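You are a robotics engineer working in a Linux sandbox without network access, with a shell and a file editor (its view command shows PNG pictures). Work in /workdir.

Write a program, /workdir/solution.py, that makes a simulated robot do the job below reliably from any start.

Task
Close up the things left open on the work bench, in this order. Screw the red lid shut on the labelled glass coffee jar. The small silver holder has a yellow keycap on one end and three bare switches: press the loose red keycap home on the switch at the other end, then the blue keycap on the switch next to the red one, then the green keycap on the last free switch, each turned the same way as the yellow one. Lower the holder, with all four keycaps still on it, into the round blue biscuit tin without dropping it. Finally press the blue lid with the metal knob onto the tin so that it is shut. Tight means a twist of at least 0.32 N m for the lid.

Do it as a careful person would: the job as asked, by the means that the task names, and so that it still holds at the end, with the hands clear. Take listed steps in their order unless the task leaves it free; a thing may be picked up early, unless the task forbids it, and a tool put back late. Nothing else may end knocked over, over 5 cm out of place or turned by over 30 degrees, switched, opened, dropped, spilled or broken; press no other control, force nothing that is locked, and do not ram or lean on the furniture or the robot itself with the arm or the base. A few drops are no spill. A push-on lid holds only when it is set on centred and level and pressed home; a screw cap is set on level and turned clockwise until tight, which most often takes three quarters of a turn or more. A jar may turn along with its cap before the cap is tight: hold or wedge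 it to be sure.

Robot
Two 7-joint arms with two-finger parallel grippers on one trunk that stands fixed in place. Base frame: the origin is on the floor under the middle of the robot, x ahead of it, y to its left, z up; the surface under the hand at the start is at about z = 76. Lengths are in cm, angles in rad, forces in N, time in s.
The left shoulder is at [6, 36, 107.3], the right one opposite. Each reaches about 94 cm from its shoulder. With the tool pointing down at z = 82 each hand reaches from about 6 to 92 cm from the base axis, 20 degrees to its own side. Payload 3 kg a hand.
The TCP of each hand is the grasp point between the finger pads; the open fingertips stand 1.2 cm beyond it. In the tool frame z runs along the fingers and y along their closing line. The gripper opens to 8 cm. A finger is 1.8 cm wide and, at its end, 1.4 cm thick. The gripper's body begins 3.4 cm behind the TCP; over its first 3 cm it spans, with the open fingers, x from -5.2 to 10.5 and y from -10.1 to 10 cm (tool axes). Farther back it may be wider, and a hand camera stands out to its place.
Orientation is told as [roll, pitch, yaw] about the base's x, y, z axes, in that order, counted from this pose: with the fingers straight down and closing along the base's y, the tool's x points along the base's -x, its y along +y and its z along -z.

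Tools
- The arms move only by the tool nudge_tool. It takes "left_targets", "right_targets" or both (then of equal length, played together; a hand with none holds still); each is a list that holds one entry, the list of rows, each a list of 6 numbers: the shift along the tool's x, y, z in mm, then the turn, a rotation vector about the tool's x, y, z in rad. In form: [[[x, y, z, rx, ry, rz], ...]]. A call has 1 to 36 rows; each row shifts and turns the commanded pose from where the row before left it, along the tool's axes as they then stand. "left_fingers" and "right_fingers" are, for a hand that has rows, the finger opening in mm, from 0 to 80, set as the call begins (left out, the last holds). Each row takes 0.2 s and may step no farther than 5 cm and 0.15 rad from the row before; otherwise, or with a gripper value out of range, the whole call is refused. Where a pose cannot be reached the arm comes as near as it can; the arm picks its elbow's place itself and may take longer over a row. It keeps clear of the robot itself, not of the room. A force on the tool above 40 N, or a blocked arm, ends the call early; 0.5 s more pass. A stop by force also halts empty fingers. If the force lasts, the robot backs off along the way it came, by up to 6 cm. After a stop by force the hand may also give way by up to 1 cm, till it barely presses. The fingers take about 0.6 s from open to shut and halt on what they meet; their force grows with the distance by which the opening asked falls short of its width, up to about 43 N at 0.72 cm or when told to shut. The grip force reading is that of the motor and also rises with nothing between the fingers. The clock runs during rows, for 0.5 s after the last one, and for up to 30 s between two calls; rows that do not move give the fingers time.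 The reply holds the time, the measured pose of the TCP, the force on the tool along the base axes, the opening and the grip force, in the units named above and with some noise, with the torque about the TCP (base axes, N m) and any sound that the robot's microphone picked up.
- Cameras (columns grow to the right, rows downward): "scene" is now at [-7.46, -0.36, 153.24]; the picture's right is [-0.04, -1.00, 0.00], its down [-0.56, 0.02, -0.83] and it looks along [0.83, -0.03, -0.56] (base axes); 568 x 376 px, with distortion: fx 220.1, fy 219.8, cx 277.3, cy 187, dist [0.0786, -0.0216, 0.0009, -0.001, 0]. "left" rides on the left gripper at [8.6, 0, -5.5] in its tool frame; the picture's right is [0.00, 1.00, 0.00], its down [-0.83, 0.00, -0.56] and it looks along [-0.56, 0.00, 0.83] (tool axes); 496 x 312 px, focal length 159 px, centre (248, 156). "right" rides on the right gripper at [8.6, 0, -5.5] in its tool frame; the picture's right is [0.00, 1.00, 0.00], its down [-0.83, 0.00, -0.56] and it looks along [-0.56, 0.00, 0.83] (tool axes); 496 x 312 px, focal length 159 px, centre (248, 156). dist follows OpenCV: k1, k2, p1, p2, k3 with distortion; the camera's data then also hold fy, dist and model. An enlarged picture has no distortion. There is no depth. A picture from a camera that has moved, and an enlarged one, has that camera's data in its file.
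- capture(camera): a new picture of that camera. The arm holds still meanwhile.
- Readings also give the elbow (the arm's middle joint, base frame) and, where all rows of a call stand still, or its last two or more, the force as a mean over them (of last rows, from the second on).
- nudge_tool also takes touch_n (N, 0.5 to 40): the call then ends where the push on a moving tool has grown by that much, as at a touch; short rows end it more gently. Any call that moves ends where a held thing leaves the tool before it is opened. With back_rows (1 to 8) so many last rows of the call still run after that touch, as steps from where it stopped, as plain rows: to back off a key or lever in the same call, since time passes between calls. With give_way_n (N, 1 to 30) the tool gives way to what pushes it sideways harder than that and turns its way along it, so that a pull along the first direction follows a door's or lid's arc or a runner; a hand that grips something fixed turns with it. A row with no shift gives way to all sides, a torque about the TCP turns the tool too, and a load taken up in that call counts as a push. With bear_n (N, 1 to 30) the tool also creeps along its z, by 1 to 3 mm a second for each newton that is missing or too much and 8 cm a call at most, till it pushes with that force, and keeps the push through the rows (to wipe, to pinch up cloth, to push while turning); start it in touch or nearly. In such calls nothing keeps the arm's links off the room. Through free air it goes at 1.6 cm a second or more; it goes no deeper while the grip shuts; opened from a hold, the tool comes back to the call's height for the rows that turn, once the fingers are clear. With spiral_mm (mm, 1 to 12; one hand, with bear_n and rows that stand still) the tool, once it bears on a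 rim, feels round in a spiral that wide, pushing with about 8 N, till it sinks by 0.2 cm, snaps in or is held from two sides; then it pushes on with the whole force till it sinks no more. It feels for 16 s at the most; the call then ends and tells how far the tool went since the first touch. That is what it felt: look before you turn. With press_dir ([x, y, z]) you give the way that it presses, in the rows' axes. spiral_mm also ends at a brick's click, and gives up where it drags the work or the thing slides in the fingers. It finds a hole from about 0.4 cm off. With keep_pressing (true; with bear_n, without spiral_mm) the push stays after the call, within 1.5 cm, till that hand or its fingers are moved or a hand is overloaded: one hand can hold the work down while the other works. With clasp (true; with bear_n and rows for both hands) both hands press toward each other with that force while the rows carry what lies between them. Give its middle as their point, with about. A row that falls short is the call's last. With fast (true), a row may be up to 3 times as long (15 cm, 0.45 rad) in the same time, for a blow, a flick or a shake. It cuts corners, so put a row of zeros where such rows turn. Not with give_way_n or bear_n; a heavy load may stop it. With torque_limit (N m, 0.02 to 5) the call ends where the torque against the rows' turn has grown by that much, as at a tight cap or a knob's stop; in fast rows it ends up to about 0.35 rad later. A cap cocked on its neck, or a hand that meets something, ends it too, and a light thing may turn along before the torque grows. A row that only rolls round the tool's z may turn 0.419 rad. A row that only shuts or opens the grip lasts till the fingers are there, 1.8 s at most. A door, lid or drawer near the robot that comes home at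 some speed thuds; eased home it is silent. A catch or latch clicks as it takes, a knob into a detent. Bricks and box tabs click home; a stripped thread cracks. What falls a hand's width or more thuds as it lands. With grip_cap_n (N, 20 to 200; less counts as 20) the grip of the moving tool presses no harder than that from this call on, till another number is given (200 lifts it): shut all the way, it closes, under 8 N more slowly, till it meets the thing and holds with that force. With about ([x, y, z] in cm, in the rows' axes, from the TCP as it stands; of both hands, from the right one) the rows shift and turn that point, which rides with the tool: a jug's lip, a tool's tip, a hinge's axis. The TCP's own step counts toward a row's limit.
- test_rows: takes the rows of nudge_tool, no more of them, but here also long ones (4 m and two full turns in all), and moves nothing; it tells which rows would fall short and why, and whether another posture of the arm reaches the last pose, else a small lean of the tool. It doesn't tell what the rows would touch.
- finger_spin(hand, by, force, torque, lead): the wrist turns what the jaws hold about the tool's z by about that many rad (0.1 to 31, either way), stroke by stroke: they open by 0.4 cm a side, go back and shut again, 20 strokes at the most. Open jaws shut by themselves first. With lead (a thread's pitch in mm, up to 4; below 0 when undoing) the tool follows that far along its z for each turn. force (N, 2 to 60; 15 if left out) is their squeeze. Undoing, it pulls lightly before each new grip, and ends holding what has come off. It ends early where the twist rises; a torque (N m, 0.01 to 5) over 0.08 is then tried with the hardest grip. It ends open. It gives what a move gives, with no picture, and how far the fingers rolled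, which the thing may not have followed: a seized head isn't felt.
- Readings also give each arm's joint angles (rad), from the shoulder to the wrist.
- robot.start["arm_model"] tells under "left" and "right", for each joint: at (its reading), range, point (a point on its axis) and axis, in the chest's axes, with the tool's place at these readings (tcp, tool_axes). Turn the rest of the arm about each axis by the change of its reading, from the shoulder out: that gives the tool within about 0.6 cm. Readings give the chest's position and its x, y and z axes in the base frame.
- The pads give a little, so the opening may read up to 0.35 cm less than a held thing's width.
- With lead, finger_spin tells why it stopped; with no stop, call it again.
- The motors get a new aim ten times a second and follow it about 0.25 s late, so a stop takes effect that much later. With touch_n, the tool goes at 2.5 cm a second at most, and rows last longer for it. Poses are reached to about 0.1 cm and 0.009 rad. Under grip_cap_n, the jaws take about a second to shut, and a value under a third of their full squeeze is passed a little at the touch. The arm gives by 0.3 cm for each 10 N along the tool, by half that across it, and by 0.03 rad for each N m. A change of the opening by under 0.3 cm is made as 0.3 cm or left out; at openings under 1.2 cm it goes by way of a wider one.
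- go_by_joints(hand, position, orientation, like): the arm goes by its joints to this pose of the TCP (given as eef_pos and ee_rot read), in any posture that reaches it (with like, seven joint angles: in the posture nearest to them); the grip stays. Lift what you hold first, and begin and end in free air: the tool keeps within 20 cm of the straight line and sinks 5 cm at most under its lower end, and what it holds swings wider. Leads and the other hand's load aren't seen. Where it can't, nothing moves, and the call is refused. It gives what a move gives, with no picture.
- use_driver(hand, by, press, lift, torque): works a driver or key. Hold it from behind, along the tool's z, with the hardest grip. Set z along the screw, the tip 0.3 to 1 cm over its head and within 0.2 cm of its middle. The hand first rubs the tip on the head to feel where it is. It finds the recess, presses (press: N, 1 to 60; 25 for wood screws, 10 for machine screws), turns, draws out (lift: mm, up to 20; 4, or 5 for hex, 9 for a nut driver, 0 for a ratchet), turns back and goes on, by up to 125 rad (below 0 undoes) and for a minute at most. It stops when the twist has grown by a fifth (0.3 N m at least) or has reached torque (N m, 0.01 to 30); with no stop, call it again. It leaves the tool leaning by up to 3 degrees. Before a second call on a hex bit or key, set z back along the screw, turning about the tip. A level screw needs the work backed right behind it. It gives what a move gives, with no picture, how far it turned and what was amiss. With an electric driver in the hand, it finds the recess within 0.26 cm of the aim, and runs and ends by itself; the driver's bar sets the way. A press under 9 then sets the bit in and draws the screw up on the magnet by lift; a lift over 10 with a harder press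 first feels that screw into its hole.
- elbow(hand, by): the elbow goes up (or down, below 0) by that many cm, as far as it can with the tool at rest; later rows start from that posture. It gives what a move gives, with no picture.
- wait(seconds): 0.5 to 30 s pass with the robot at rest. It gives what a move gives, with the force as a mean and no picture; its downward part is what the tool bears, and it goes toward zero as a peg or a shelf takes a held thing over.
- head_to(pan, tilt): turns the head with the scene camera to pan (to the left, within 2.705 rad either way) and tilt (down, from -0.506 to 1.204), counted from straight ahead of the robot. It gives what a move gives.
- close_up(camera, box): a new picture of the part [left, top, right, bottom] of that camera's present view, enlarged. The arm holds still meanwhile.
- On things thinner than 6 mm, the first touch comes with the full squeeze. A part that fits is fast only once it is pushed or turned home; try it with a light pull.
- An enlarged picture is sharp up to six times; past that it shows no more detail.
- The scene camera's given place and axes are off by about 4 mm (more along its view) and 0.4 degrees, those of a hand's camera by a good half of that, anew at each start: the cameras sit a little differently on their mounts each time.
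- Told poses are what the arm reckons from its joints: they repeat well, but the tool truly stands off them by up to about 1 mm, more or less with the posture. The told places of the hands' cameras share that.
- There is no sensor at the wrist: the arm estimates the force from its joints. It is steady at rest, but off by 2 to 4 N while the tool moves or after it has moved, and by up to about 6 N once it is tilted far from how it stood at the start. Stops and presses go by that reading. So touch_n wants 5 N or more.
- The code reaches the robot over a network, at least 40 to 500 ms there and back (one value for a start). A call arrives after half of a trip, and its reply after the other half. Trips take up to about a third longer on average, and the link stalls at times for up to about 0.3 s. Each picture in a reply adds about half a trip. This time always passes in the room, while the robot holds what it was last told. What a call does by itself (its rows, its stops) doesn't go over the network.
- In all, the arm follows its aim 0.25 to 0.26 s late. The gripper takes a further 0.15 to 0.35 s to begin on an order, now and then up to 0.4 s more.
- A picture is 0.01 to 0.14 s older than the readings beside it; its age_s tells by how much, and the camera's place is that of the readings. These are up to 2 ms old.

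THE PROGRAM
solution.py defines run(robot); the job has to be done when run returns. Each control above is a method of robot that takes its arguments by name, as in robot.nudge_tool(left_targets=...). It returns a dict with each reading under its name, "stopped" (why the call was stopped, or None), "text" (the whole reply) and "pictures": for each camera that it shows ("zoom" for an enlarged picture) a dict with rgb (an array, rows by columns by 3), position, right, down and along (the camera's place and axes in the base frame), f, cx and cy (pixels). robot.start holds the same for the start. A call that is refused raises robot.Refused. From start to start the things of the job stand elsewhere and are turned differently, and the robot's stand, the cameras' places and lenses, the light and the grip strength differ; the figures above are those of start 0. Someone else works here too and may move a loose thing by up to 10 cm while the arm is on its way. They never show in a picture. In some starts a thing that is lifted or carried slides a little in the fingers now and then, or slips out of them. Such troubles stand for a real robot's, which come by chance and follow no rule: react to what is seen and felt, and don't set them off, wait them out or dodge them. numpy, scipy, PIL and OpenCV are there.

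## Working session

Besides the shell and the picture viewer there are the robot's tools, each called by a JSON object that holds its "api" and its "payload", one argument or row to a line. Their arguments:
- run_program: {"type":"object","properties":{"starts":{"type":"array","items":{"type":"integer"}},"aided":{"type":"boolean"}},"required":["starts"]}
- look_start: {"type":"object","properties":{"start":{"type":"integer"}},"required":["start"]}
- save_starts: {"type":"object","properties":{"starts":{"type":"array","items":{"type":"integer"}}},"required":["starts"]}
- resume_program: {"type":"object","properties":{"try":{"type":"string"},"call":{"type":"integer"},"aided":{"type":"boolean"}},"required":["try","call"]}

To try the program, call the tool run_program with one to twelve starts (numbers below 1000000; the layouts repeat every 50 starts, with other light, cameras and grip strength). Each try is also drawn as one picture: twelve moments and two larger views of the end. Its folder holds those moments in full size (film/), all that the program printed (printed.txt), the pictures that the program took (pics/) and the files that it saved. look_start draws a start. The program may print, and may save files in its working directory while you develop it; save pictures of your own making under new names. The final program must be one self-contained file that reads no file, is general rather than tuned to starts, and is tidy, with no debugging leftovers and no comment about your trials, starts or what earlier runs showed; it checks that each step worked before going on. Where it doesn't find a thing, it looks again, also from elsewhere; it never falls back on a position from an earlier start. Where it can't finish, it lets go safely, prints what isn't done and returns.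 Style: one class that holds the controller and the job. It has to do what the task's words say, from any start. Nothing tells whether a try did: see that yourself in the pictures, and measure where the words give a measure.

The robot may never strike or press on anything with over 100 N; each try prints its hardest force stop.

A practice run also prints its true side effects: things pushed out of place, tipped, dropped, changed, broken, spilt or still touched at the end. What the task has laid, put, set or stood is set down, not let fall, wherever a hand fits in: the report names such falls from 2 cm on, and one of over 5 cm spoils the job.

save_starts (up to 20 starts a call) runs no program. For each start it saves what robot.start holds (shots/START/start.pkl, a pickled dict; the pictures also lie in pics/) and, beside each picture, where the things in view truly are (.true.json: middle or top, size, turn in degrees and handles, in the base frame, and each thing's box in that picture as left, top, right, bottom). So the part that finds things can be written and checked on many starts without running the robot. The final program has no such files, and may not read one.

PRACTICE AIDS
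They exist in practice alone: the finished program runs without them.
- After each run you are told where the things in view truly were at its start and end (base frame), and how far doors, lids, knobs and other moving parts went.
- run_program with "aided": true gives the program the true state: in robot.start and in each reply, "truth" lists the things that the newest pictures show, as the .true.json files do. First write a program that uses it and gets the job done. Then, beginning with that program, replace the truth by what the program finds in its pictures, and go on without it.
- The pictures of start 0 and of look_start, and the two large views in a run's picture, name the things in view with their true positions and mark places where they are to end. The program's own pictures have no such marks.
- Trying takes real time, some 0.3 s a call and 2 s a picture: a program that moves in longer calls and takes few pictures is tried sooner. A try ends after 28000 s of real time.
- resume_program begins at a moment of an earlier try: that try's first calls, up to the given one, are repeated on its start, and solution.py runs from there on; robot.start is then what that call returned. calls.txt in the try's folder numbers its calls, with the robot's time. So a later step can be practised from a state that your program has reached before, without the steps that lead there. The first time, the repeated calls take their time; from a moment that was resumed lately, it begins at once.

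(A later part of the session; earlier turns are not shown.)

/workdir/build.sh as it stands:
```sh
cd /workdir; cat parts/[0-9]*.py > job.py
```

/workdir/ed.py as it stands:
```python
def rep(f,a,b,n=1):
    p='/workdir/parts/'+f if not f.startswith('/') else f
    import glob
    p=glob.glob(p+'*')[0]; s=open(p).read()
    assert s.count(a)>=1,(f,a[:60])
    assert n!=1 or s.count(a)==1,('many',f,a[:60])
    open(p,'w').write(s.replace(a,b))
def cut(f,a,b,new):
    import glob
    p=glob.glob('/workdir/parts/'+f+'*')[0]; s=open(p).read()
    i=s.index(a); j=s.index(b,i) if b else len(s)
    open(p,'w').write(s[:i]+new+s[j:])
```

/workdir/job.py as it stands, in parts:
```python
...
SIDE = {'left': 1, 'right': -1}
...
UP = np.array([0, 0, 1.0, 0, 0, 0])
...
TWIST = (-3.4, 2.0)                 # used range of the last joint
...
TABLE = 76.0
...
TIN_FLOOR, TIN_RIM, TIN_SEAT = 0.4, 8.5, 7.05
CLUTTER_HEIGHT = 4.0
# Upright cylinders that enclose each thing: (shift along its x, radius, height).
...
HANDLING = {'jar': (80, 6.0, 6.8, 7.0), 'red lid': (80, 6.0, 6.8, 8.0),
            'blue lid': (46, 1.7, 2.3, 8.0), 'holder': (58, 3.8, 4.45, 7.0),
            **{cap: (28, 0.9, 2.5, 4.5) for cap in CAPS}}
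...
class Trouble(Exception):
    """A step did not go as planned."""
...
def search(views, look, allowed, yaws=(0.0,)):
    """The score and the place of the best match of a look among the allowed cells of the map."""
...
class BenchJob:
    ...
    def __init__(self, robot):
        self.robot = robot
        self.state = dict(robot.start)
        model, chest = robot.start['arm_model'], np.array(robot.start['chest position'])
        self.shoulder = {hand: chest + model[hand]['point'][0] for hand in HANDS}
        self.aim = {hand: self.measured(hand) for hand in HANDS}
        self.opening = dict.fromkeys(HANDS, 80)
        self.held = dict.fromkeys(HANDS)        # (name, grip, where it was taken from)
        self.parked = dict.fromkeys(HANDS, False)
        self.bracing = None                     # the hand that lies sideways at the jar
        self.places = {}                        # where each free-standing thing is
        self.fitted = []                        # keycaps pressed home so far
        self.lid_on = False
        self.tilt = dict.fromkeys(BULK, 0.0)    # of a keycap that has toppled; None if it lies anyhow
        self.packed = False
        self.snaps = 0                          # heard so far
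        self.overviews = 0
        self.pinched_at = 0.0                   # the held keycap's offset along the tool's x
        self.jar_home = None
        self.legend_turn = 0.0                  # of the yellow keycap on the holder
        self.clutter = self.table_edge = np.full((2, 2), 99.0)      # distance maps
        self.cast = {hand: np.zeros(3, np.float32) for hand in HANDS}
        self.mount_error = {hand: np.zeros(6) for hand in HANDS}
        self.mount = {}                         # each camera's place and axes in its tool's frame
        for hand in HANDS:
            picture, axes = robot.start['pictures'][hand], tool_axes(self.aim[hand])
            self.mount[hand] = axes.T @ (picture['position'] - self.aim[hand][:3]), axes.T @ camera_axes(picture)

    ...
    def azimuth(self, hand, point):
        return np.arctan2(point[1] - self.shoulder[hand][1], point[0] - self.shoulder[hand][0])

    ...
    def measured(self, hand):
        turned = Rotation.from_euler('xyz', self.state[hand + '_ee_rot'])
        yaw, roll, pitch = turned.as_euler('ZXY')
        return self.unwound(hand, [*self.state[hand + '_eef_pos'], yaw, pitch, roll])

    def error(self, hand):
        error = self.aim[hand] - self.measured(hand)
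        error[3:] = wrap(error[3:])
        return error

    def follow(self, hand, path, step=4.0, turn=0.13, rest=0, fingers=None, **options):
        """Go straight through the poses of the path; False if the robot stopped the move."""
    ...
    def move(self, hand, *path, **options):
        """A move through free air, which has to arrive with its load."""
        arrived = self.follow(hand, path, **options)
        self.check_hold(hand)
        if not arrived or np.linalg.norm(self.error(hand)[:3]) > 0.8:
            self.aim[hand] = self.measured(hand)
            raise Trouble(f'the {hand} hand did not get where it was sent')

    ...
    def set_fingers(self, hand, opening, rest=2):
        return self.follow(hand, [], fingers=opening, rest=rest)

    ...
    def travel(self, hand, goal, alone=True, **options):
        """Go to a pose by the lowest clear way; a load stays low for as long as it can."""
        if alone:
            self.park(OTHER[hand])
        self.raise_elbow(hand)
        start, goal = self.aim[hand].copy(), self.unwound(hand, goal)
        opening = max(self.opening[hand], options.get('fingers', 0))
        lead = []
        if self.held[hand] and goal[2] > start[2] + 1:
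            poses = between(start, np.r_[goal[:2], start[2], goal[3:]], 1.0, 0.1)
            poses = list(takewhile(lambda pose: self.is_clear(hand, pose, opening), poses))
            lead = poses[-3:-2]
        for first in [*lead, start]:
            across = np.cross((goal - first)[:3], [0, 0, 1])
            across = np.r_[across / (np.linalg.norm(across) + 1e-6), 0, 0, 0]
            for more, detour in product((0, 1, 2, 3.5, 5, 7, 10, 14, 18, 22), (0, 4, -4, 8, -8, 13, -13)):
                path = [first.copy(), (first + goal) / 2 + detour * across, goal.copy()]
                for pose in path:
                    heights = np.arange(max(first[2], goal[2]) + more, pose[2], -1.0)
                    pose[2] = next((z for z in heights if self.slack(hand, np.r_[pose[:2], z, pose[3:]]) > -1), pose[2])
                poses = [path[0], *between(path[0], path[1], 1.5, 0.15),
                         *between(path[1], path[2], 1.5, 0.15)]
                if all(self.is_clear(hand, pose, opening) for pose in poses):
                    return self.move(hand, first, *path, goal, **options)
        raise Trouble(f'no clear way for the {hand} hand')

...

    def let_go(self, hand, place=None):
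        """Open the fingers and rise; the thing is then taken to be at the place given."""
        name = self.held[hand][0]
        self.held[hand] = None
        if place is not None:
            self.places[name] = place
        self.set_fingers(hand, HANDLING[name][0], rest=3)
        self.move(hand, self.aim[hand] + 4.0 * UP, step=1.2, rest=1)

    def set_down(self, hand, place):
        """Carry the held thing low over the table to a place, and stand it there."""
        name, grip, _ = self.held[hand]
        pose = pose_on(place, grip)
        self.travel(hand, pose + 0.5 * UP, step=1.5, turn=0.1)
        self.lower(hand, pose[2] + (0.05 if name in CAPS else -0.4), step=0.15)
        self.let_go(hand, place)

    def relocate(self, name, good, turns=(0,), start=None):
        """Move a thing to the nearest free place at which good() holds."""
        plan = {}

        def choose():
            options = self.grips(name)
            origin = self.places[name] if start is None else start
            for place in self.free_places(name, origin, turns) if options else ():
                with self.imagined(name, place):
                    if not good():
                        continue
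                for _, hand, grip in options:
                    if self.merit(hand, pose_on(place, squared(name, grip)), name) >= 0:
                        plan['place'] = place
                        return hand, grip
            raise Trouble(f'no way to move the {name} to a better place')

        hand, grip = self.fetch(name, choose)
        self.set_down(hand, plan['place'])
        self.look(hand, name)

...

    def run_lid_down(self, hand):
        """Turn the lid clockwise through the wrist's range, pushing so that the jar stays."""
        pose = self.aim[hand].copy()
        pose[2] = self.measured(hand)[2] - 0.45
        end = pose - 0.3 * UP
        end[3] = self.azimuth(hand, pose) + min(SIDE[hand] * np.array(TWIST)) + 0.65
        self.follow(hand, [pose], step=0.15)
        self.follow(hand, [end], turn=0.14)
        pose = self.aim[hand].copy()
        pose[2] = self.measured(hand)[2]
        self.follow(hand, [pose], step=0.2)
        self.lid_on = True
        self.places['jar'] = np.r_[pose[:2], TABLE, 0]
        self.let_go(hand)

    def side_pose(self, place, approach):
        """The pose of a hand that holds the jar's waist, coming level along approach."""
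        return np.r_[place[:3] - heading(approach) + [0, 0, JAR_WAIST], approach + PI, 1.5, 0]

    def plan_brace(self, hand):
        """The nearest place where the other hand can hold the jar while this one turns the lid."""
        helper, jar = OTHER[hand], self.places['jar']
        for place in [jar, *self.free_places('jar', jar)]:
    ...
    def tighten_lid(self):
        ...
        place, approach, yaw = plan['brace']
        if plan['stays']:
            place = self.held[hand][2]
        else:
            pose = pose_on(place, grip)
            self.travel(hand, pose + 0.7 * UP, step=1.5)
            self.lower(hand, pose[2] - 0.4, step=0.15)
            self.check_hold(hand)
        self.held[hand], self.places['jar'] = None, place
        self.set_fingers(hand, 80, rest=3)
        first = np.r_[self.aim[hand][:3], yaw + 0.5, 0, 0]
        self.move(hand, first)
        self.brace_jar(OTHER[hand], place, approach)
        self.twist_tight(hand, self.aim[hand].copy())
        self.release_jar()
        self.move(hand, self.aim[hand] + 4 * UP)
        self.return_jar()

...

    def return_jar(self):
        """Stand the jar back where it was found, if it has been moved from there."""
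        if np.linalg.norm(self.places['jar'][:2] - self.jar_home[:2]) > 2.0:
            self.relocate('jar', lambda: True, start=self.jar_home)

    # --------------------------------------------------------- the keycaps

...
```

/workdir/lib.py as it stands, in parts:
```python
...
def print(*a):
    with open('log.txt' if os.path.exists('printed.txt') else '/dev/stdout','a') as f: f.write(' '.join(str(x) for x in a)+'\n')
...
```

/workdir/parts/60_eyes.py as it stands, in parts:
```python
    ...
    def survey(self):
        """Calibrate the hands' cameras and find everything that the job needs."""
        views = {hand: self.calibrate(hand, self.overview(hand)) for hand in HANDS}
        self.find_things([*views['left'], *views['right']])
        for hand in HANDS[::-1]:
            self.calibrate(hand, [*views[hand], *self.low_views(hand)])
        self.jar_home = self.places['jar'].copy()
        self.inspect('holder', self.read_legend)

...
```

```bash
cd /workdir && cat > /tmp/a.py <<'EOF'
import re,glob
for f in sorted(glob.glob('runs/03[67]*/log.txt')):
    L=open(f).read().split('\n')
    z=lambda l: re.search(r'\[\s*\S+\s+\S+\s+(\S+)',l)[1]
    r=[z(l) for l in L if re.search(r' [lr] run_lid_down<',l)]
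    print(f.split('/')[1],r,'coax',sum(' coax_lid<' in l for l in L),'lowers',sum(' lower<put_lid_on' in l for l in L),'| tin',[z(l) for l in L if ' lower<shut_tin' in l],[z(l) for l in L if ' press<shut_tin' in l], 'pack',[z(l) for l in L if ' pack_holder<' in l and 'stopped' in l])
EOF
python3 /tmp/a.py
```

```text
036_start1 ['92.38', '92.08', '92.09'] coax 1 lowers 1 | tin ['86.37'] ['86.36', '86.27', '86.28'] pack ['78.96']
036_start17 ['92.36', '92.15', '92.14'] coax 0 lowers 1 | tin ['86.35'] ['86.22', '86.22'] pack ['79.08']
036_start18 ['92.34', '92.04', '92.04'] coax 1 lowers 1 | tin [] [] pack []
036_start2 ['92.33', '92.08', '92.08'] coax 0 lowers 1 | tin ['86.34'] ['86.26', '86.26'] pack ['79.07']
036_start21 ['92.4', '92.07', '92.07'] coax 0 lowers 1 | tin ['86.4'] ['86.3', '86.3'] pack ['79.07']
036_start23 ['92.3', '92.06', '92.08'] coax 0 lowers 1 | tin ['86.5'] ['86.37', '86.37'] pack ['79.02']
036_start25 ['92.37', '92.08', '92.08'] coax 1 lowers 1 | tin ['86.42'] ['86.28', '86.28'] pack ['79.04']
036_start4 ['92.36', '92.17', '92.15'] coax 2 lowers 3 | tin ['86.44'] ['86.33', '86.33'] pack ['79.02']
036_start5 ['92.34', '92.07', '92.07'] coax 1 lowers 1 | tin ['86.44'] ['86.31', '86.31'] pack ['79.06']
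036_start6 ['92.34', '92.07', '92.08'] coax 0 lowers 1 | tin ['86.44'] ['86.33', '86.33'] pack ['79.06']
036_start7 ['92.38', '92.12', '92.13'] coax 0 lowers 1 | tin ['86.45'] ['86.4', '86.32', '86.32'] pack ['79.06']
036_start8 [] coax 0 lowers 0 | tin [] [] pack []
037_start12 ['92.35', '92.1', '92.1'] coax 0 lowers 1 | tin ['86.44'] ['86.41', '86.33', '86.33'] pack ['79.05']
037_start13 ['92.43', '92.19', '92.19'] coax 1 lowers 1 | tin ['86.42'] ['86.28', '86.29'] pack ['79.05']
037_start16 ['92.37', '92.11', '92.14'] coax 0 lowers 1 | tin ['86.46'] ['86.38', '86.38'] pack ['79.04']
037_start18 ['92.4', '92.16', '92.19'] coax 1 lowers 1 | tin ['86.42'] ['86.39', '86.27', '86.27'] pack ['79.06']
037_start19 ['92.35', '92.12', '92.15'] coax 0 lowers 1 | tin ['86.45'] ['86.35', '86.35'] pack ['79.09']
037_start20 ['92.35', '92.12', '92.18'] coax 0 lowers 1 | tin ['86.47'] ['86.33', '86.32'] pack ['79.08']
037_start22 ['92.45', '92.22', '92.24'] coax 1 lowers 1 | tin ['86.43'] ['86.3', '86.3'] pack ['79.04']
037_start24 ['92.46', '92.18', '92.19'] coax 0 lowers 1 | tin ['86.42'] ['86.31', '86.31'] pack ['79.08']
037_start26 ['92.44', '92.13', '92.11'] coax 0 lowers 1 | tin ['86.43'] ['86.32', '86.32'] pack ['79.11']
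037_start27 ['92.39', '92.14', '92.16'] coax 1 lowers 1 | tin ['86.47'] ['86.45', '86.34', '86.35'] pack ['79.14']
037_start8 ['92.33', '92.11', '92.11'] coax 1 lowers 1 | tin ['86.49'] ['86.36', '86.36'] pack ['79.01']
037_start9 ['92.34', '92.13', '92.16'] coax 0 lowers 1 | tin ['86.44'] ['86.32', '86.32'] pack ['79.01']
```

```bash
cd /workdir && cat > /tmp/e.py <<'EOF'
import sys; sys.path.insert(0,'/workdir')
from ed import *
cut('30',"    def run_lid_down","    def side_pose",'''    def run_lid_down(self, hand):
        """Turn the lid clockwise through the wrist's range, pushing so that the jar stays."""
        pose = self.aim[hand].copy()
        pose[2] = self.measured(hand)[2] - 0.45
        end = pose - 0.3 * UP
        end[3] = self.azimuth(hand, pose) + min(SIDE[hand] * np.array(TWIST)) + 0.65
        self.follow(hand, [pose], step=0.15)
        if self.error(hand)[2] > -0.15:
            raise Trouble('the red lid does not rest on the jar')
        before = self.measured(hand)[2]
        self.follow(hand, [end], turn=0.14)
        end = self.aim[hand].copy()
        end[2] = self.measured(hand)[2]
        if end[2] > before - 0.08:
            self.follow(hand, [pose + 0.3 * UP], turn=0.14)
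            raise Trouble('the thread does not take the red lid')
        self.follow(hand, [end], step=0.2)
        self.lid_on = True
        self.places['jar'] = np.r_[end[:2], TABLE, 0]
        self.let_go(hand)

''')
rep('30',"""        self.held[hand], self.places['jar'] = None, place
        self.set_fingers(hand, 80, rest=3)
""","""        self.open_hand(hand, place)
""")
cut('30',"    def return_jar",None,'''    def return_jar(self):
        """Stand the jar back where it was found, if it had to be moved from there."""
        if np.linalg.norm(self.jar_moved) > 2.0:
            self.relocate('jar', lambda: True, wanted=lambda: self.places['jar'] - self.jar_moved)

''')
cut('20',"    def let_go","    def set_down",'''    def open_hand(self, hand, place=None):
        """Open the fingers; what they held is then taken to be at the place given."""
        (name, _, origin), self.held[hand] = self.held[hand], None
        if place is not None:
            self.places[name] = place
        if name == 'jar':
            self.jar_moved[:2] += (place - origin)[:2]
        self.set_fingers(hand, HANDLING[name][0], rest=3)

    def let_go(self, hand, place=None):
        self.open_hand(hand, place)
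        self.move(hand, self.aim[hand] + 4.0 * UP, step=1.2, rest=1)

''')
rep('20',"def relocate(self, name, good, turns=(0,), start=None):","def relocate(self, name, good, turns=(0,), wanted=None):")
rep('20','"""Move a thing to the nearest free place at which good() holds."""','"""Move a thing to the free place, nearest to its own or to wanted(), at which good() holds."""')
rep('20',"origin = self.places[name] if start is None else start","origin = wanted() if wanted else self.places[name]")
rep('10',"        self.jar_home = None\n","        self.jar_moved = np.zeros(4)            # by the robot\n")
rep('60',"        self.jar_home = self.places['jar'].copy()\n","")
rep('20',"""        lead = []
        if self.held""","""        lead, heights = [], np.array([0, 1, 2, 3.5, 5, 7, 10, 14, 18, 22])
        if not self.held[hand] and np.linalg.norm((goal - start)[:2]) > 6:
            heights += max(0, TABLE + OVER_ALL - max(start[2], goal[2]))
        if self.held""")
rep('20',"for more, detour in product((0, 1, 2, 3.5, 5, 7, 10, 14, 18, 22), (0, 4, -4, 8, -8, 13, -13)):","for more, detour in product(heights, (0, 4, -4, 8, -8, 13, -13)):")
rep('20',"""                    heights = np.arange(max(first[2], goal[2]) + more, pose[2], -1.0)
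                    pose[2] = next((z for z in heights if""","""                    levels = np.arange(max(first[2], goal[2]) + more, pose[2], -1.0)
                    pose[2] = next((z for z in levels if""")
rep('20','"""Go to a pose by the lowest clear way; a load stays low for as long as it can."""','"""Go to a pose: an empty hand passes over everything, a load stays as low as it can."""')
rep('00',"CLUTTER_HEIGHT = 4.0","CLUTTER_HEIGHT, OVER_ALL = 4.0, 20.0")
EOF
python3 /tmp/e.py && sh build.sh && python3 -c "import dev"
```

```text
(no output)
```

{"api": "run_program", "payload": {
  "starts": [28,29,51,57,102,163,214,1005,20016,300009]
}}

```text
start 28: the program ran to its end; ended at 666 s after 338 calls; force stops 0; side effects: none; picture: runs/038_start28/film.png
truly, at the start (base frame, cm): coffee jar middle [57.8, 25.5, 84.1], turned -172.0 degrees; keycap holder middle [74.1, 4.1, 77.0], turned -167.0 degrees; biscuit tin middle [70.0, -27.0, 80.2], turned -90.0 degrees; lid middle [49.0, 14.0, 77.3], turned -90.0 degrees; blue keycap middle [61.0, 10.0, 76.5], turned 0.0 degrees; lid middle [50.5, -16.0, 77.7], turned -90.0 degrees; red keycap middle [69.0, 10.0, 76.5], turned 0.0 degrees; yellow keycap middle [70.3, 3.2, 78.5], turned -167.0 degrees; cell tester middle [75.0, 24.0, 77.8], turned -90.0 degrees; green keycap middle [69.0, -10.0, 76.5], turned 0.0 degrees; charger switch middle [77.0, 36.6, 78.9], turned to 10.0 degrees (shut 10.0, open -10.0); microfibre cloth middle [95.9, 27.4, 127.0], its own corners [[82.4, 44.3, 122.8], [82.9, 12.1, 122.3], [111.2, 11.1, 127.4], [111.4, 43.5, 127.3]], 94% lying open
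truly, at the end (base frame, cm): coffee jar middle [57.7, 25.5, 84.1], turned 177.0 degrees; keycap holder middle [73.7, -25.5, 77.4], turned -76.0 degrees; biscuit tin middle [69.6, -27.2, 80.2], turned -90.0 degrees; cross screwdriver middle [45.0, -65.0, 77.5], turned -90.0 degrees; game controller middle [55.9, -62.0, 78.2], turned -90.0 degrees; lid middle [57.7, 25.5, 91.3], turned 71.0 degrees
truly, parts that move: charger switch turns from 10 (shut) to -10 (open) degrees: 10 at the start, 10 to 10 on the way, 10 at the end; spare blue thumb stick turns from 0 (shut) to 22 (open) degrees: 0 at the start, 0 to 0 on the way, 0 at the end; spare orange thumb stick turns from 0 (shut) to 22 (open) degrees: 0 at the start, 0 to 0 on the way, 0 at the end; spare direction pad slides from 0 (shut) to 2 (open) mm: -0 at the start, -0 to -0 on the way, -0 at the end; test button slides from 0 (shut) to 2 (open) mm: -0 at the start, -0 to -0 on the way, -0 at the end; spare back bumper slides from 0 (shut) to 1 (open) mm: -0 at the start, -0 to -0 on the way, -0 at the end; tester bay spring slides from 0 (shut) to 3 (open) mm: -0 at the start, -0 to -0 on the way, -0 at the end; spray bottle trigger turns from 0 (shut) to 20 (open) degrees: -0 at the start, -0 to -0 on the way, -0 at the end

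start 29: the program ran to its end; ended at 943 s after 402 calls; force stops 1, the hardest at 40 N; side effects: none; picture: runs/038_start29/film.png
truly, at the start (base frame, cm): coffee jar middle [43.8, 39.0, 84.1], turned 84.0 degrees; keycap holder middle [69.0, 5.3, 77.0], turned -45.0 degrees; biscuit tin middle [70.0, -22.0, 80.2], turned -90.0 degrees; lid middle [49.0, 19.0, 77.3], turned -90.0 degrees; blue keycap middle [61.0, 15.0, 76.5], turned 0.0 degrees; red keycap middle [69.0, 15.0, 76.5], turned 0.0 degrees; cell tester middle [75.0, 29.0, 77.8], turned -90.0 degrees; lid middle [50.5, -11.0, 77.7], turned -90.0 degrees; charger switch middle [77.0, 41.6, 78.9], turned to 10.0 degrees (shut 10.0, open -10.0); notebook middle [98.8, -24.1, 127.6], turned -93.0 degrees; green keycap middle [69.0, -5.0, 76.5], turned 0.0 degrees; yellow keycap middle [71.8, 2.5, 78.5], turned -45.0 degrees; microfibre cloth middle [95.9, 32.4, 127.0], its own corners [[82.4, 49.3, 122.8], [82.9, 17.1, 122.3], [111.2, 16.1, 127.4], [111.4, 48.5, 127.3]], 94% lying open
truly, at the end (base frame, cm): coffee jar middle [45.2, 39.2, 84.1], turned 79.0 degrees; keycap holder middle [73.5, -20.2, 77.4], turned 104.0 degrees; biscuit tin middle [69.6, -22.2, 80.2], turned -90.0 degrees; lid middle [45.2, 39.2, 91.3], turned 94.0 degrees; cross screwdriver middle [45.0, -60.0, 77.5], turned -90.0 degrees; game controller middle [55.9, -57.0, 78.2], turned -90.0 degrees
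truly, parts that move: charger switch turns from 10 (shut) to -10 (open) degrees: 10 at the start, 10 to 10 on the way, 10 at the end; spare blue thumb stick turns from 0 (shut) to 22 (open) degrees: 0 at the start, 0 to 0 on the way, 0 at the end; spare orange thumb stick turns from 0 (shut) to 22 (open) degrees: 0 at the start, 0 to 0 on the way, 0 at the end; spare direction pad slides from 0 (shut) to 2 (open) mm: -0 at the start, -0 to -0 on the way, -0 at the end; spare back bumper slides from 0 (shut) to 1 (open) mm: -0 at the start, -0 to -0 on the way, -0 at the end; test button slides from 0 (shut) to 2 (open) mm: -0 at the start, -0 to -0 on the way, -0 at the end; tester bay spring slides from 0 (shut) to 3 (open) mm: -0 at the start, -0 to -0 on the way, -0 at the end; left dock contact slides from 0 (shut) to 2 (open) mm: -0 at the start, -0 to -0 on the way, -0 at the end
trouble: the green keycap slipped

start 51: the program ran to its end; ended at 772 s after 429 calls; force stops 0; side effects: none; picture: runs/038_start51/film.png
truly, at the start (base frame, cm): coffee jar middle [54.3, 52.3, 84.1], turned -140.0 degrees; keycap holder middle [68.3, 6.3, 77.0], turned -161.0 degrees; biscuit tin middle [70.0, -17.0, 80.2], turned -90.0 degrees; lid middle [49.0, 24.0, 77.3], turned -90.0 degrees; test button middle [75.0, 36.2, 78.1], slid to -0.0 (shut 0.0, open 0.2); blue keycap middle [61.0, 20.0, 76.5], turned 0.0 degrees; cell tester middle [75.0, 34.0, 77.8], turned -90.0 degrees; red keycap middle [69.0, 20.0, 76.5], turned 0.0 degrees; yellow keycap middle [64.6, 5.0, 78.5], turned -161.0 degrees; green keycap middle [69.0, 0.0, 76.5], turned 0.0 degrees; lid middle [50.5, -6.0, 77.7], turned -90.0 degrees; charger switch middle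 [77.0, 46.6, 78.9], turned to 10.0 degrees (shut 10.0, open -10.0); notebook middle [98.8, -19.1, 127.6], turned -93.0 degrees; cell charger middle [82.0, 50.0, 78.1], turned -90.0 degrees; microfibre cloth middle [95.9, 37.4, 127.0], its own corners [[82.4, 54.3, 122.8], [82.9, 22.1, 122.3], [111.2, 21.2, 127.4], [111.4, 53.5, 127.3]], 94% lying open; power bank box middle [92.8, 9.4, 136.5], turned -69.0 degrees
truly, at the end (base frame, cm): coffee jar middle [54.2, 52.5, 84.1], turned -155.0 degrees; keycap holder middle [73.1, -14.5, 77.4], turned -61.0 degrees; biscuit tin middle [69.6, -17.2, 80.2], turned -90.0 degrees; lid middle [54.2, 52.5, 91.3], turned 102.0 degrees; cross screwdriver middle [45.0, -55.0, 77.5], turned -90.0 degrees; spare orange thumb stick middle [57.2, -54.6, 81.1], turned to 0.0 degrees (shut 0.0, open 22.0); spare blue thumb stick middle [57.2, -48.9, 81.1], turned to 0.0 degrees (shut 0.0, open 22.0); game controller middle [55.9, -52.0, 78.2], turned -90.0 degrees; spare direction pad middle [58.1, -47.1, 80.3], slid to -0.0 (shut 0.0, open 0.2)
truly, parts that move: test button slides from 0 (shut) to 2 (open) mm: -0 at the start, -0 to -0 on the way, -0 at the end; charger switch turns from 10 (shut) to -10 (open) degrees: 10 at the start, 10 to 10 on the way, 10 at the end; spare orange thumb stick turns from 0 (shut) to 22 (open) degrees: 0 at the start, 0 to 0 on the way, 0 at the end; spare blue thumb stick turns from 0 (shut) to 22 (open) degrees: 0 at the start, 0 to 0 on the way, 0 at the end; spare direction pad slides from 0 (shut) to 2 (open) mm: -0 at the start, -0 to -0 on the way, -0 at the end; spare next bumper slides from 0 (shut) to 1 (open) mm: -0 at the start, -0 to -0 on the way, -0 at the end; spare back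 bumper slides from 0 (shut) to 1 (open) mm: -0 at the start, -0 to -0 on the way, -0 at the end; spare throttle trigger slides from 0 (shut) to 4 (open) mm: -0 at the start, -0 to -0 on the way, -0 at the end

start 57: the program ran to its end; ended at 599 s after 324 calls; force stops 0; side effects: none; picture: runs/038_start57/film.png
truly, at the start (base frame, cm): coffee jar middle [47.5, 34.6, 84.1], turned -177.0 degrees; keycap holder middle [64.6, 8.1, 77.0], turned 27.0 degrees; biscuit tin middle [70.0, -22.0, 80.2], turned -90.0 degrees; lid middle [49.0, 19.0, 77.3], turned -90.0 degrees; lid middle [50.5, -11.0, 77.7], turned -90.0 degrees; blue keycap middle [61.0, 15.0, 76.5], turned 0.0 degrees; cell tester middle [75.0, 29.0, 77.8], turned -90.0 degrees; microfibre cloth middle [95.9, 32.4, 127.0], its own corners [[82.4, 49.3, 122.8], [82.9, 17.1, 122.3], [111.2, 16.1, 127.4], [111.4, 48.5, 127.3]], 94% lying open; yellow keycap middle [68.1, 9.9, 78.5], turned 27.0 degrees; red keycap middle [69.0, 15.0, 76.5], turned 0.0 degrees; charger switch middle [77.0, 41.6, 78.9], turned to 10.0 degrees (shut 10.0, open -10.0)
truly, at the end (base frame, cm): coffee jar middle [47.5, 34.8, 84.1], turned 173.0 degrees; keycap holder middle [72.9, -19.3, 77.4], turned 120.0 degrees; biscuit tin middle [69.8, -22.1, 80.2], turned -90.0 degrees; lid middle [47.5, 34.8, 91.3], turned 38.0 degrees; cross screwdriver middle [45.0, -60.0, 77.5], turned -90.0 degrees; game controller middle [55.9, -57.0, 78.2], turned -90.0 degrees
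truly, parts that move: charger switch turns from 10 (shut) to -10 (open) degrees: 10 at the start, 10 to 10 on the way, 10 at the end; spare blue thumb stick turns from 0 (shut) to 22 (open) degrees: 0 at the start, 0 to 0 on the way, 0 at the end; spare orange thumb stick turns from 0 (shut) to 22 (open) degrees: 0 at the start, 0 to 0 on the way, 0 at the end; spare direction pad slides from 0 (shut) to 2 (open) mm: -0 at the start, -0 to -0 on the way, -0 at the end; test button slides from 0 (shut) to 2 (open) mm: -0 at the start, -0 to -0 on the way, -0 at the end; spare back bumper slides from 0 (shut) to 1 (open) mm: -0 at the start, -0 to -0 on the way, -0 at the end; tester bay spring slides from 0 (shut) to 3 (open) mm: -0 at the start, -0 to -0 on the way, -0 at the end; left dock contact slides from 0 (shut) to 2 (open) mm: -0 at the start, -0 to -0 on the way, -0 at the end

start 102: the program ran to its end; ended at 671 s after 274 calls; force stops 0; side effects: none; picture: runs/038_start102/film.png
truly, at the start (base frame, cm): coffee jar middle [55.0, 48.7, 84.1], turned 70.0 degrees; keycap holder middle [67.5, 8.6, 77.0], turned -169.0 degrees; biscuit tin middle [70.0, -17.0, 80.2], turned -90.0 degrees; lid middle [49.0, 24.0, 77.3], turned -90.0 degrees; lid middle [50.5, -6.0, 77.7], turned -90.0 degrees; spare direction pad middle [58.1, -47.1, 80.3], slid to -0.0 (shut 0.0, open 0.2); spare blue thumb stick middle [57.2, -49.0, 81.1], turned to 0.0 degrees (shut 0.0, open 22.0); spare back bumper middle [60.5, -48.0, 79.8], slid to -0.0 (shut 0.0, open 0.1); blue keycap middle [61.0, 20.0, 76.5], turned 0.0 degrees; green keycap middle [69.0, 0.0, 76.5], turned 0.0 degrees; test button middle [75.0, 36.2, 78.1], slid to -0.0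 (shut 0.0, open 0.2); game controller middle [55.9, -52.0, 78.2], turned -90.0 degrees; spare orange thumb stick middle [57.2, -54.7, 81.1], turned to 0.0 degrees (shut 0.0, open 22.0); cell tester middle [75.0, 34.0, 77.8], turned -90.0 degrees; red keycap middle [69.0, 20.0, 76.5], turned 0.0 degrees; yellow keycap middle [63.7, 7.9, 78.5], turned -169.0 degrees
truly, at the end (base frame, cm): coffee jar middle [55.1, 48.6, 84.1], turned 55.0 degrees; keycap holder middle [73.2, -14.3, 77.4], turned -61.0 degrees; biscuit tin middle [70.0, -17.0, 80.2], turned -90.0 degrees; lid middle [55.1, 48.6, 91.3], turned 97.0 degrees; cross screwdriver middle [45.0, -55.0, 77.5], turned -90.0 degrees; game controller middle [55.9, -52.0, 78.2], turned -90.0 degrees
truly, parts that move: spare direction pad slides from 0 (shut) to 2 (open) mm: -0 at the start, -0 to -0 on the way, -0 at the end; spare blue thumb stick turns from 0 (shut) to 22 (open) degrees: 0 at the start, 0 to 0 on the way, 0 at the end; spare back bumper slides from 0 (shut) to 1 (open) mm: -0 at the start, -0 to -0 on the way, -0 at the end; test button slides from 0 (shut) to 2 (open) mm: -0 at the start, -0 to -0 on the way, -0 at the end; spare orange thumb stick turns from 0 (shut) to 22 (open) degrees: 0 at the start, 0 to 0 on the way, 0 at the end; charger switch turns from 10 (shut) to -10 (open) degrees: 10 at the start, 10 to 10 on the way, 10 at the end; kitchen scale tare button slides from 0 (shut) to 2 (open) mm: -0 at the start, -0 to -0 on the way, -0 at the end; tester bay spring slides from 0 (shut) to 3 (open) mm: -0 at the start, -0 to -0 on the way, -0 at the end

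start 163: the program ran to its end; ended at 619 s after 299 calls; force stops 0; side effects: none; picture: runs/038_start163/film.png
truly, at the start (base frame, cm): coffee jar middle [46.0, 35.8, 84.1], turned -40.0 degrees; keycap holder middle [69.6, 11.9, 77.0], turned -139.0 degrees; biscuit tin middle [70.0, -17.0, 80.2], turned -90.0 degrees; lid middle [50.5, -6.0, 77.7], turned -90.0 degrees; lid middle [49.0, 24.0, 77.3], turned -90.0 degrees; microfibre cloth middle [95.9, 37.4, 127.0], its own corners [[82.4, 54.3, 122.8], [82.9, 22.1, 122.3], [111.2, 21.2, 127.4], [111.4, 53.5, 127.3]], 94% lying open; blue keycap middle [61.0, 20.0, 76.5], turned 0.0 degrees; cell tester middle [75.0, 34.0, 77.8], turned -90.0 degrees; charger switch middle [77.0, 46.6, 78.9], turned to 10.0 degrees (shut 10.0, open -10.0); green keycap middle [69.0, 0.0, 76.5], turned 0.0 degrees; red keycap middle [69.0, 20.0, 76.5], turned 0.0 degrees; yellow keycap middle [66.7, 9.3, 78.5], turned -139.0 degrees
truly, at the end (base frame, cm): coffee jar middle [46.2, 35.2, 84.1], turned -60.0 degrees; keycap holder middle [69.7, 11.8, 77.0], turned -139.0 degrees; biscuit tin middle [70.0, -17.0, 80.2], turned -90.0 degrees; blue keycap middle [70.7, 12.6, 78.5], turned -131.0 degrees; green keycap middle [68.7, 10.9, 78.5], turned -140.0 degrees; red keycap middle [72.6, 14.3, 78.5], turned -139.0 degrees; yellow keycap middle [66.8, 9.2, 78.5], turned -139.0 degrees; lid middle [46.2, 35.2, 91.3], turned 19.0 degrees; cell tester middle [75.0, 34.0, 77.8], turned -90.0 degrees; lid middle [50.5, -6.0, 77.7], turned -90.0 degrees; rechargeable cell middle [91.6, 31.0, 76.9], turned 7.0 degrees; black memory module middle [100.0, 6.7, 78.4], turned -90.0 degrees; rechargeable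 cell middle [91.2, 33.9, 76.9], turned 7.0 degrees; white memory module middle [100.0, 3.9, 78.4], turned -90.0 degrees; spare mainboard middle [100.0, 11.0, 77.6], turned -90.0 degrees; antistatic mat middle [100.7, 11.5, 76.1], turned -90.0 degrees
truly, parts that move: charger switch turns from 10 (shut) to -10 (open) degrees: 10 at the start, 10 to 10 on the way, 10 at the end; spare orange thumb stick turns from 0 (shut) to 22 (open) degrees: 0 at the start, 0 to 0 on the way, 0 at the end; spare blue thumb stick turns from 0 (shut) to 22 (open) degrees: 0 at the start, 0 to 0 on the way, 0 at the end; spare direction pad slides from 0 (shut) to 2 (open) mm: -0 at the start, -0 to -0 on the way, -0 at the end; test button slides from 0 (shut) to 2 (open) mm: -0 at the start, -0 to -0 on the way, -0 at the end; spare back bumper slides from 0 (shut) to 1 (open) mm: -0 at the start, -0 to -0 on the way, -0 at the end; spare next bumper slides from 0 (shut) to 1 (open) mm: -0 at the start, -0 to -0 on the way, -0 at the end; kitchen scale tare button slides from 0 (shut) to 2 (open) mm: -0 at the start, -0 to -0 on the way, -0 at the end
trouble: the holder is not where it was
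trouble: no clear way for the right hand
trouble: no clear way for the right hand
trouble: no clear way for the right hand
trouble: no clear way for the right hand
trouble: no clear way for the right hand
not done: lowering the holder into the tin
not done: shutting the tin
not done: standing the jar back

start 214: the program ran to its end; ended at 745 s after 395 calls; force stops 0; side effects: none; picture: runs/038_start214/film.png
truly, at the start (base frame, cm): coffee jar middle [78.8, 21.4, 84.1], turned 106.0 degrees; keycap holder middle [71.7, 7.4, 77.0], turned -153.0 degrees; biscuit tin middle [70.0, -17.0, 80.2], turned -90.0 degrees; lid middle [50.5, -6.0, 77.7], turned -90.0 degrees; lid middle [49.0, 24.0, 77.3], turned -90.0 degrees; green keycap middle [69.0, 0.0, 76.5], turned 0.0 degrees; yellow keycap middle [68.2, 5.6, 78.5], turned -153.0 degrees; blue keycap middle [61.0, 20.0, 76.5], turned 0.0 degrees; spare direction pad middle [58.1, -47.1, 80.3], slid to -0.0 (shut 0.0, open 0.2); spare blue thumb stick middle [57.2, -48.9, 81.1], turned to 0.0 degrees (shut 0.0, open 22.0); spare back bumper middle [60.5, -48.0, 79.8], slid to -0.0 (shut 0.0, open 0.1); red keycap middle [69.0, 20.0, 76.5], turned 0.0 degrees; cell tester middle [75.0, 34.0, 77.8], turned -90.0 degrees
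truly, at the end (base frame, cm): coffee jar middle [78.7, 21.1, 84.1], turned 92.0 degrees; keycap holder middle [73.4, -14.7, 77.4], turned -59.0 degrees; biscuit tin middle [69.6, -17.3, 80.2], turned -90.0 degrees; cross screwdriver middle [45.0, -55.0, 77.5], turned -90.0 degrees; spare orange thumb stick middle [57.2, -54.6, 81.1], turned to 0.0 degrees (shut 0.0, open 22.0); game controller middle [55.9, -52.0, 78.2], turned -90.0 degrees
truly, parts that move: spare direction pad slides from 0 (shut) to 2 (open) mm: -0 at the start, -0 to -0 on the way, -0 at the end; spare blue thumb stick turns from 0 (shut) to 22 (open) degrees: 0 at the start, 0 to 0 on the way, 0 at the end; spare back bumper slides from 0 (shut) to 1 (open) mm: -0 at the start, -0 to -0 on the way, -0 at the end; spare orange thumb stick turns from 0 (shut) to 22 (open) degrees: 0 at the start, 0 to 0 on the way, 0 at the end; charger switch turns from 10 (shut) to -10 (open) degrees: 10 at the start, 10 to 10 on the way, 10 at the end; test button slides from 0 (shut) to 2 (open) mm: -0 at the start, -0 to -0 on the way, -0 at the end; kitchen scale tare button slides from 0 (shut) to 2 (open) mm: -0 at the start, -0 to -0 on the way, -0 at the end; spare next bumper slides from 0 (shut) to 1 (open) mm: -0 at the start, -0 to -0 on the way, -0 at the end

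start 1005: the program ran to its end; ended at 850 s after 515 calls; force stops 0; side effects: none; picture: runs/038_start1005/film.png
truly, at the start (base frame, cm): coffee jar middle [55.4, 28.8, 84.1], turned 157.0 degrees; keycap holder middle [63.9, 9.9, 77.0], turned 173.0 degrees; biscuit tin middle [65.0, -17.0, 80.2], turned -90.0 degrees; lid middle [45.5, -6.0, 77.7], turned -90.0 degrees; lid middle [44.0, 24.0, 77.3], turned -90.0 degrees; green keycap middle [64.0, 0.0, 76.5], turned 0.0 degrees; spare direction pad middle [53.1, -47.1, 80.3], slid to -0.0 (shut 0.0, open 0.2); blue keycap middle [56.0, 20.0, 76.5], turned 0.0 degrees; spare blue thumb stick middle [52.2, -48.9, 81.1], turned to 0.0 degrees (shut 0.0, open 22.0); yellow keycap middle [60.0, 10.4, 78.5], turned 173.0 degrees; spare back bumper middle [55.5, -48.0, 79.8], slid to -0.0 (shut 0.0, open 0.1); red keycap middle [64.0, 20.0, 76.5], turned 0.0 degrees; game controller middle [50.9, -52.0, 78.2], turned -90.0 degrees; test button middle [70.0, 36.2, 78.1], slid to -0.0 (shut 0.0, open 0.2); spare orange thumb stick middle [52.2, -54.6, 81.1], turned to 0.0 degrees (shut 0.0, open 22.0); cell tester middle [70.0, 34.0, 77.8], turned -90.0 degrees
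truly, at the end (base frame, cm): coffee jar middle [55.3, 29.0, 84.1], turned 137.0 degrees; keycap holder middle [62.5, -20.3, 77.4], turned 135.0 degrees; biscuit tin middle [65.5, -16.6, 80.2], turned -90.0 degrees; cross screwdriver middle [40.0, -55.0, 77.5], turned -90.0 degrees; game controller middle [50.9, -52.0, 78.2], turned -90.0 degrees; lid middle [55.3, 29.0, 91.3], turned 69.0 degrees
truly, parts that move: spare direction pad slides from 0 (shut) to 2 (open) mm: -0 at the start, -0 to -0 on the way, -0 at the end; spare blue thumb stick turns from 0 (shut) to 22 (open) degrees: 0 at the start, 0 to 0 on the way, 0 at the end; spare back bumper slides from 0 (shut) to 1 (open) mm: -0 at the start, -0 to -0 on the way, -0 at the end; test button slides from 0 (shut) to 2 (open) mm: -0 at the start, -0 to -0 on the way, -0 at the end; spare orange thumb stick turns from 0 (shut) to 22 (open) degrees: 0 at the start, 0 to 0 on the way, 0 at the end; spare next bumper slides from 0 (shut) to 1 (open) mm: -0 at the start, -0 to -0 on the way, -0 at the end; kitchen scale tare button slides from 0 (shut) to 2 (open) mm: -0 at the start, -0 to -0 on the way, -0 at the end; charger switch turns from 10 (shut) to -10 (open) degrees: 10 at the start, 10 to 10 on the way, 10 at the end

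start 20016: the program ran to its end; ended at 1422 s after 490 calls; force stops 1, the hardest at 40 N; side effects: none; picture: runs/038_start20016/film.png
truly, at the start (base frame, cm): coffee jar middle [50.7, 41.5, 84.1], turned -30.0 degrees; keycap holder middle [69.5, 8.3, 77.0], turned -98.0 degrees; biscuit tin middle [65.0, -27.0, 80.2], turned -90.0 degrees; lid middle [44.0, 14.0, 77.3], turned -90.0 degrees; blue keycap middle [56.0, 10.0, 76.5], turned 0.0 degrees; notebook middle [93.8, -29.1, 127.6], turned -93.0 degrees; red keycap middle [64.0, 10.0, 76.5], turned 0.0 degrees; test button middle [70.0, 26.2, 78.1], slid to -0.0 (shut 0.0, open 0.2); cell tester middle [70.0, 24.0, 77.8], turned -90.0 degrees; yellow keycap middle [69.0, 4.4, 78.5], turned -98.0 degrees; lid middle [45.5, -16.0, 77.7], turned -90.0 degrees; green keycap middle [64.0, -10.0, 76.5], turned 0.0 degrees; controller dock middle [84.0, -36.0, 78.1], turned -90.0 degrees; charger switch middle [72.0, 36.6, 78.9], turned to 10.0 degrees (shut 10.0, open -10.0); spare direction pad middle [53.1, -57.1, 80.3], slid to -0.0 (shut 0.0, open 0.2); spare back bumper middle [55.5, -58.0, 79.8], slid to -0.0 (shut 0.0, open 0.1)
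truly, at the end (base frame, cm): coffee jar middle [50.9, 41.5, 84.1], turned -45.0 degrees; keycap holder middle [71.2, 6.8, 77.0], turned -68.0 degrees; biscuit tin middle [65.0, -27.0, 80.2], turned -90.0 degrees; lid middle [50.9, 41.5, 91.3], turned 87.0 degrees; cross screwdriver middle [40.0, -65.0, 77.5], turned -90.0 degrees; game controller middle [50.9, -62.0, 78.2], turned -90.0 degrees; sticky notes middle [63.5, 62.0, 76.5], turned -85.0 degrees
truly, parts that move: test button slides from 0 (shut) to 2 (open) mm: -0 at the start, -0 to -0 on the way, -0 at the end; charger switch turns from 10 (shut) to -10 (open) degrees: 10 at the start, 10 to 10 on the way, 10 at the end; spare direction pad slides from 0 (shut) to 2 (open) mm: -0 at the start, -0 to -0 on the way, -0 at the end; spare back bumper slides from 0 (shut) to 1 (open) mm: -0 at the start, -0 to -0 on the way, -0 at the end; spare blue thumb stick turns from 0 (shut) to 22 (open) degrees: 0 at the start, 0 to 0 on the way, 0 at the end; spare orange thumb stick turns from 0 (shut) to 22 (open) degrees: 0 at the start, 0 to 0 on the way, 0 at the end; spare brake trigger slides from 0 (shut) to 4 (open) mm: -0 at the start, -0 to -0 on the way, -0 at the end; spare next bumper slides from 0 (shut) to 1 (open) mm: -0 at the start, -0 to -0 on the way, -0 at the end
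trouble: the green keycap cannot be taken
trouble: the green keycap cannot be taken
trouble: the green keycap cannot be taken
trouble: the green keycap cannot be taken
not done: fitting the green keycap
not done: lowering the holder into the tin
not done: shutting the tin
not done: standing the jar back

start 300009: the program ran to its end; ended at 586 s after 315 calls; force stops 0; side effects: none; picture: runs/038_start300009/film.png
truly, at the start (base frame, cm): coffee jar middle [63.4, 38.5, 84.1], turned 48.0 degrees; keycap holder middle [69.1, 3.8, 77.0], turned 20.0 degrees; biscuit tin middle [70.0, -27.0, 80.2], turned -90.0 degrees; lid middle [49.0, 14.0, 77.3], turned -90.0 degrees; green keycap middle [69.0, -10.0, 76.5], turned 0.0 degrees; lid middle [50.5, -16.0, 77.7], turned -90.0 degrees; notebook middle [98.8, -29.1, 127.6], turned -93.0 degrees; blue keycap middle [61.0, 10.0, 76.5], turned 0.0 degrees; test button middle [75.0, 26.2, 78.1], slid to -0.0 (shut 0.0, open 0.2); cell tester middle [75.0, 24.0, 77.8], turned -90.0 degrees; red keycap middle [69.0, 10.0, 76.5], turned 0.0 degrees; charger switch middle [77.0, 36.6, 78.9], turned to 10.0 degrees (shut 10.0, open -10.0); power bank box middle [92.8, -0.6, 136.5], turned -69.0 degrees; controller dock middle [89.0, -36.0, 78.1], turned -90.0 degrees; yellow keycap middle [72.8, 5.1, 78.5], turned 20.0 degrees; spray bottle trigger middle [107.5, -18.9, 98.5], turned to -0.0 degrees (shut 0.0, open 20.0)
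truly, at the end (base frame, cm): coffee jar middle [63.3, 38.4, 84.1], turned 38.0 degrees; keycap holder middle [73.7, -25.4, 77.4], turned 105.0 degrees; biscuit tin middle [69.9, -27.1, 80.2], turned -90.0 degrees; cross screwdriver middle [45.0, -65.0, 77.5], turned -90.0 degrees; spare blue thumb stick middle [57.2, -59.0, 81.1], turned to 0.0 degrees (shut 0.0, open 22.0); spare orange thumb stick middle [57.2, -64.7, 81.1], turned to 0.0 degrees (shut 0.0, open 22.0); spare direction pad middle [58.1, -57.1, 80.3], slid to -0.0 (shut 0.0, open 0.2); lid middle [63.3, 38.4, 91.3], turned 89.0 degrees; game controller middle [55.9, -62.0, 78.2], turned -90.0 degrees
truly, parts that move: test button slides from 0 (shut) to 2 (open) mm: -0 at the start, -0 to -0 on the way, -0 at the end; charger switch turns from 10 (shut) to -10 (open) degrees: 10 at the start, 10 to 10 on the way, 10 at the end; spray bottle trigger turns from 0 (shut) to 20 (open) degrees: -0 at the start, -0 to -0 on the way, -0 at the end; spare blue thumb stick turns from 0 (shut) to 22 (open) degrees: 0 at the start, 0 to 0 on the way, 0 at the end; spare orange thumb stick turns from 0 (shut) to 22 (open) degrees: 0 at the start, 0 to 0 on the way, 0 at the end; spare direction pad slides from 0 (shut) to 2 (open) mm: -0 at the start, -0 to -0 on the way, -0 at the end; spare back bumper slides from 0 (shut) to 1 (open) mm: -0 at the start, -0 to -0 on the way, -0 at the end; spare brake trigger slides from 0 (shut) to 4 (open) mm: -0 at the start, -0 to -0 on the way, -0 at the end
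```

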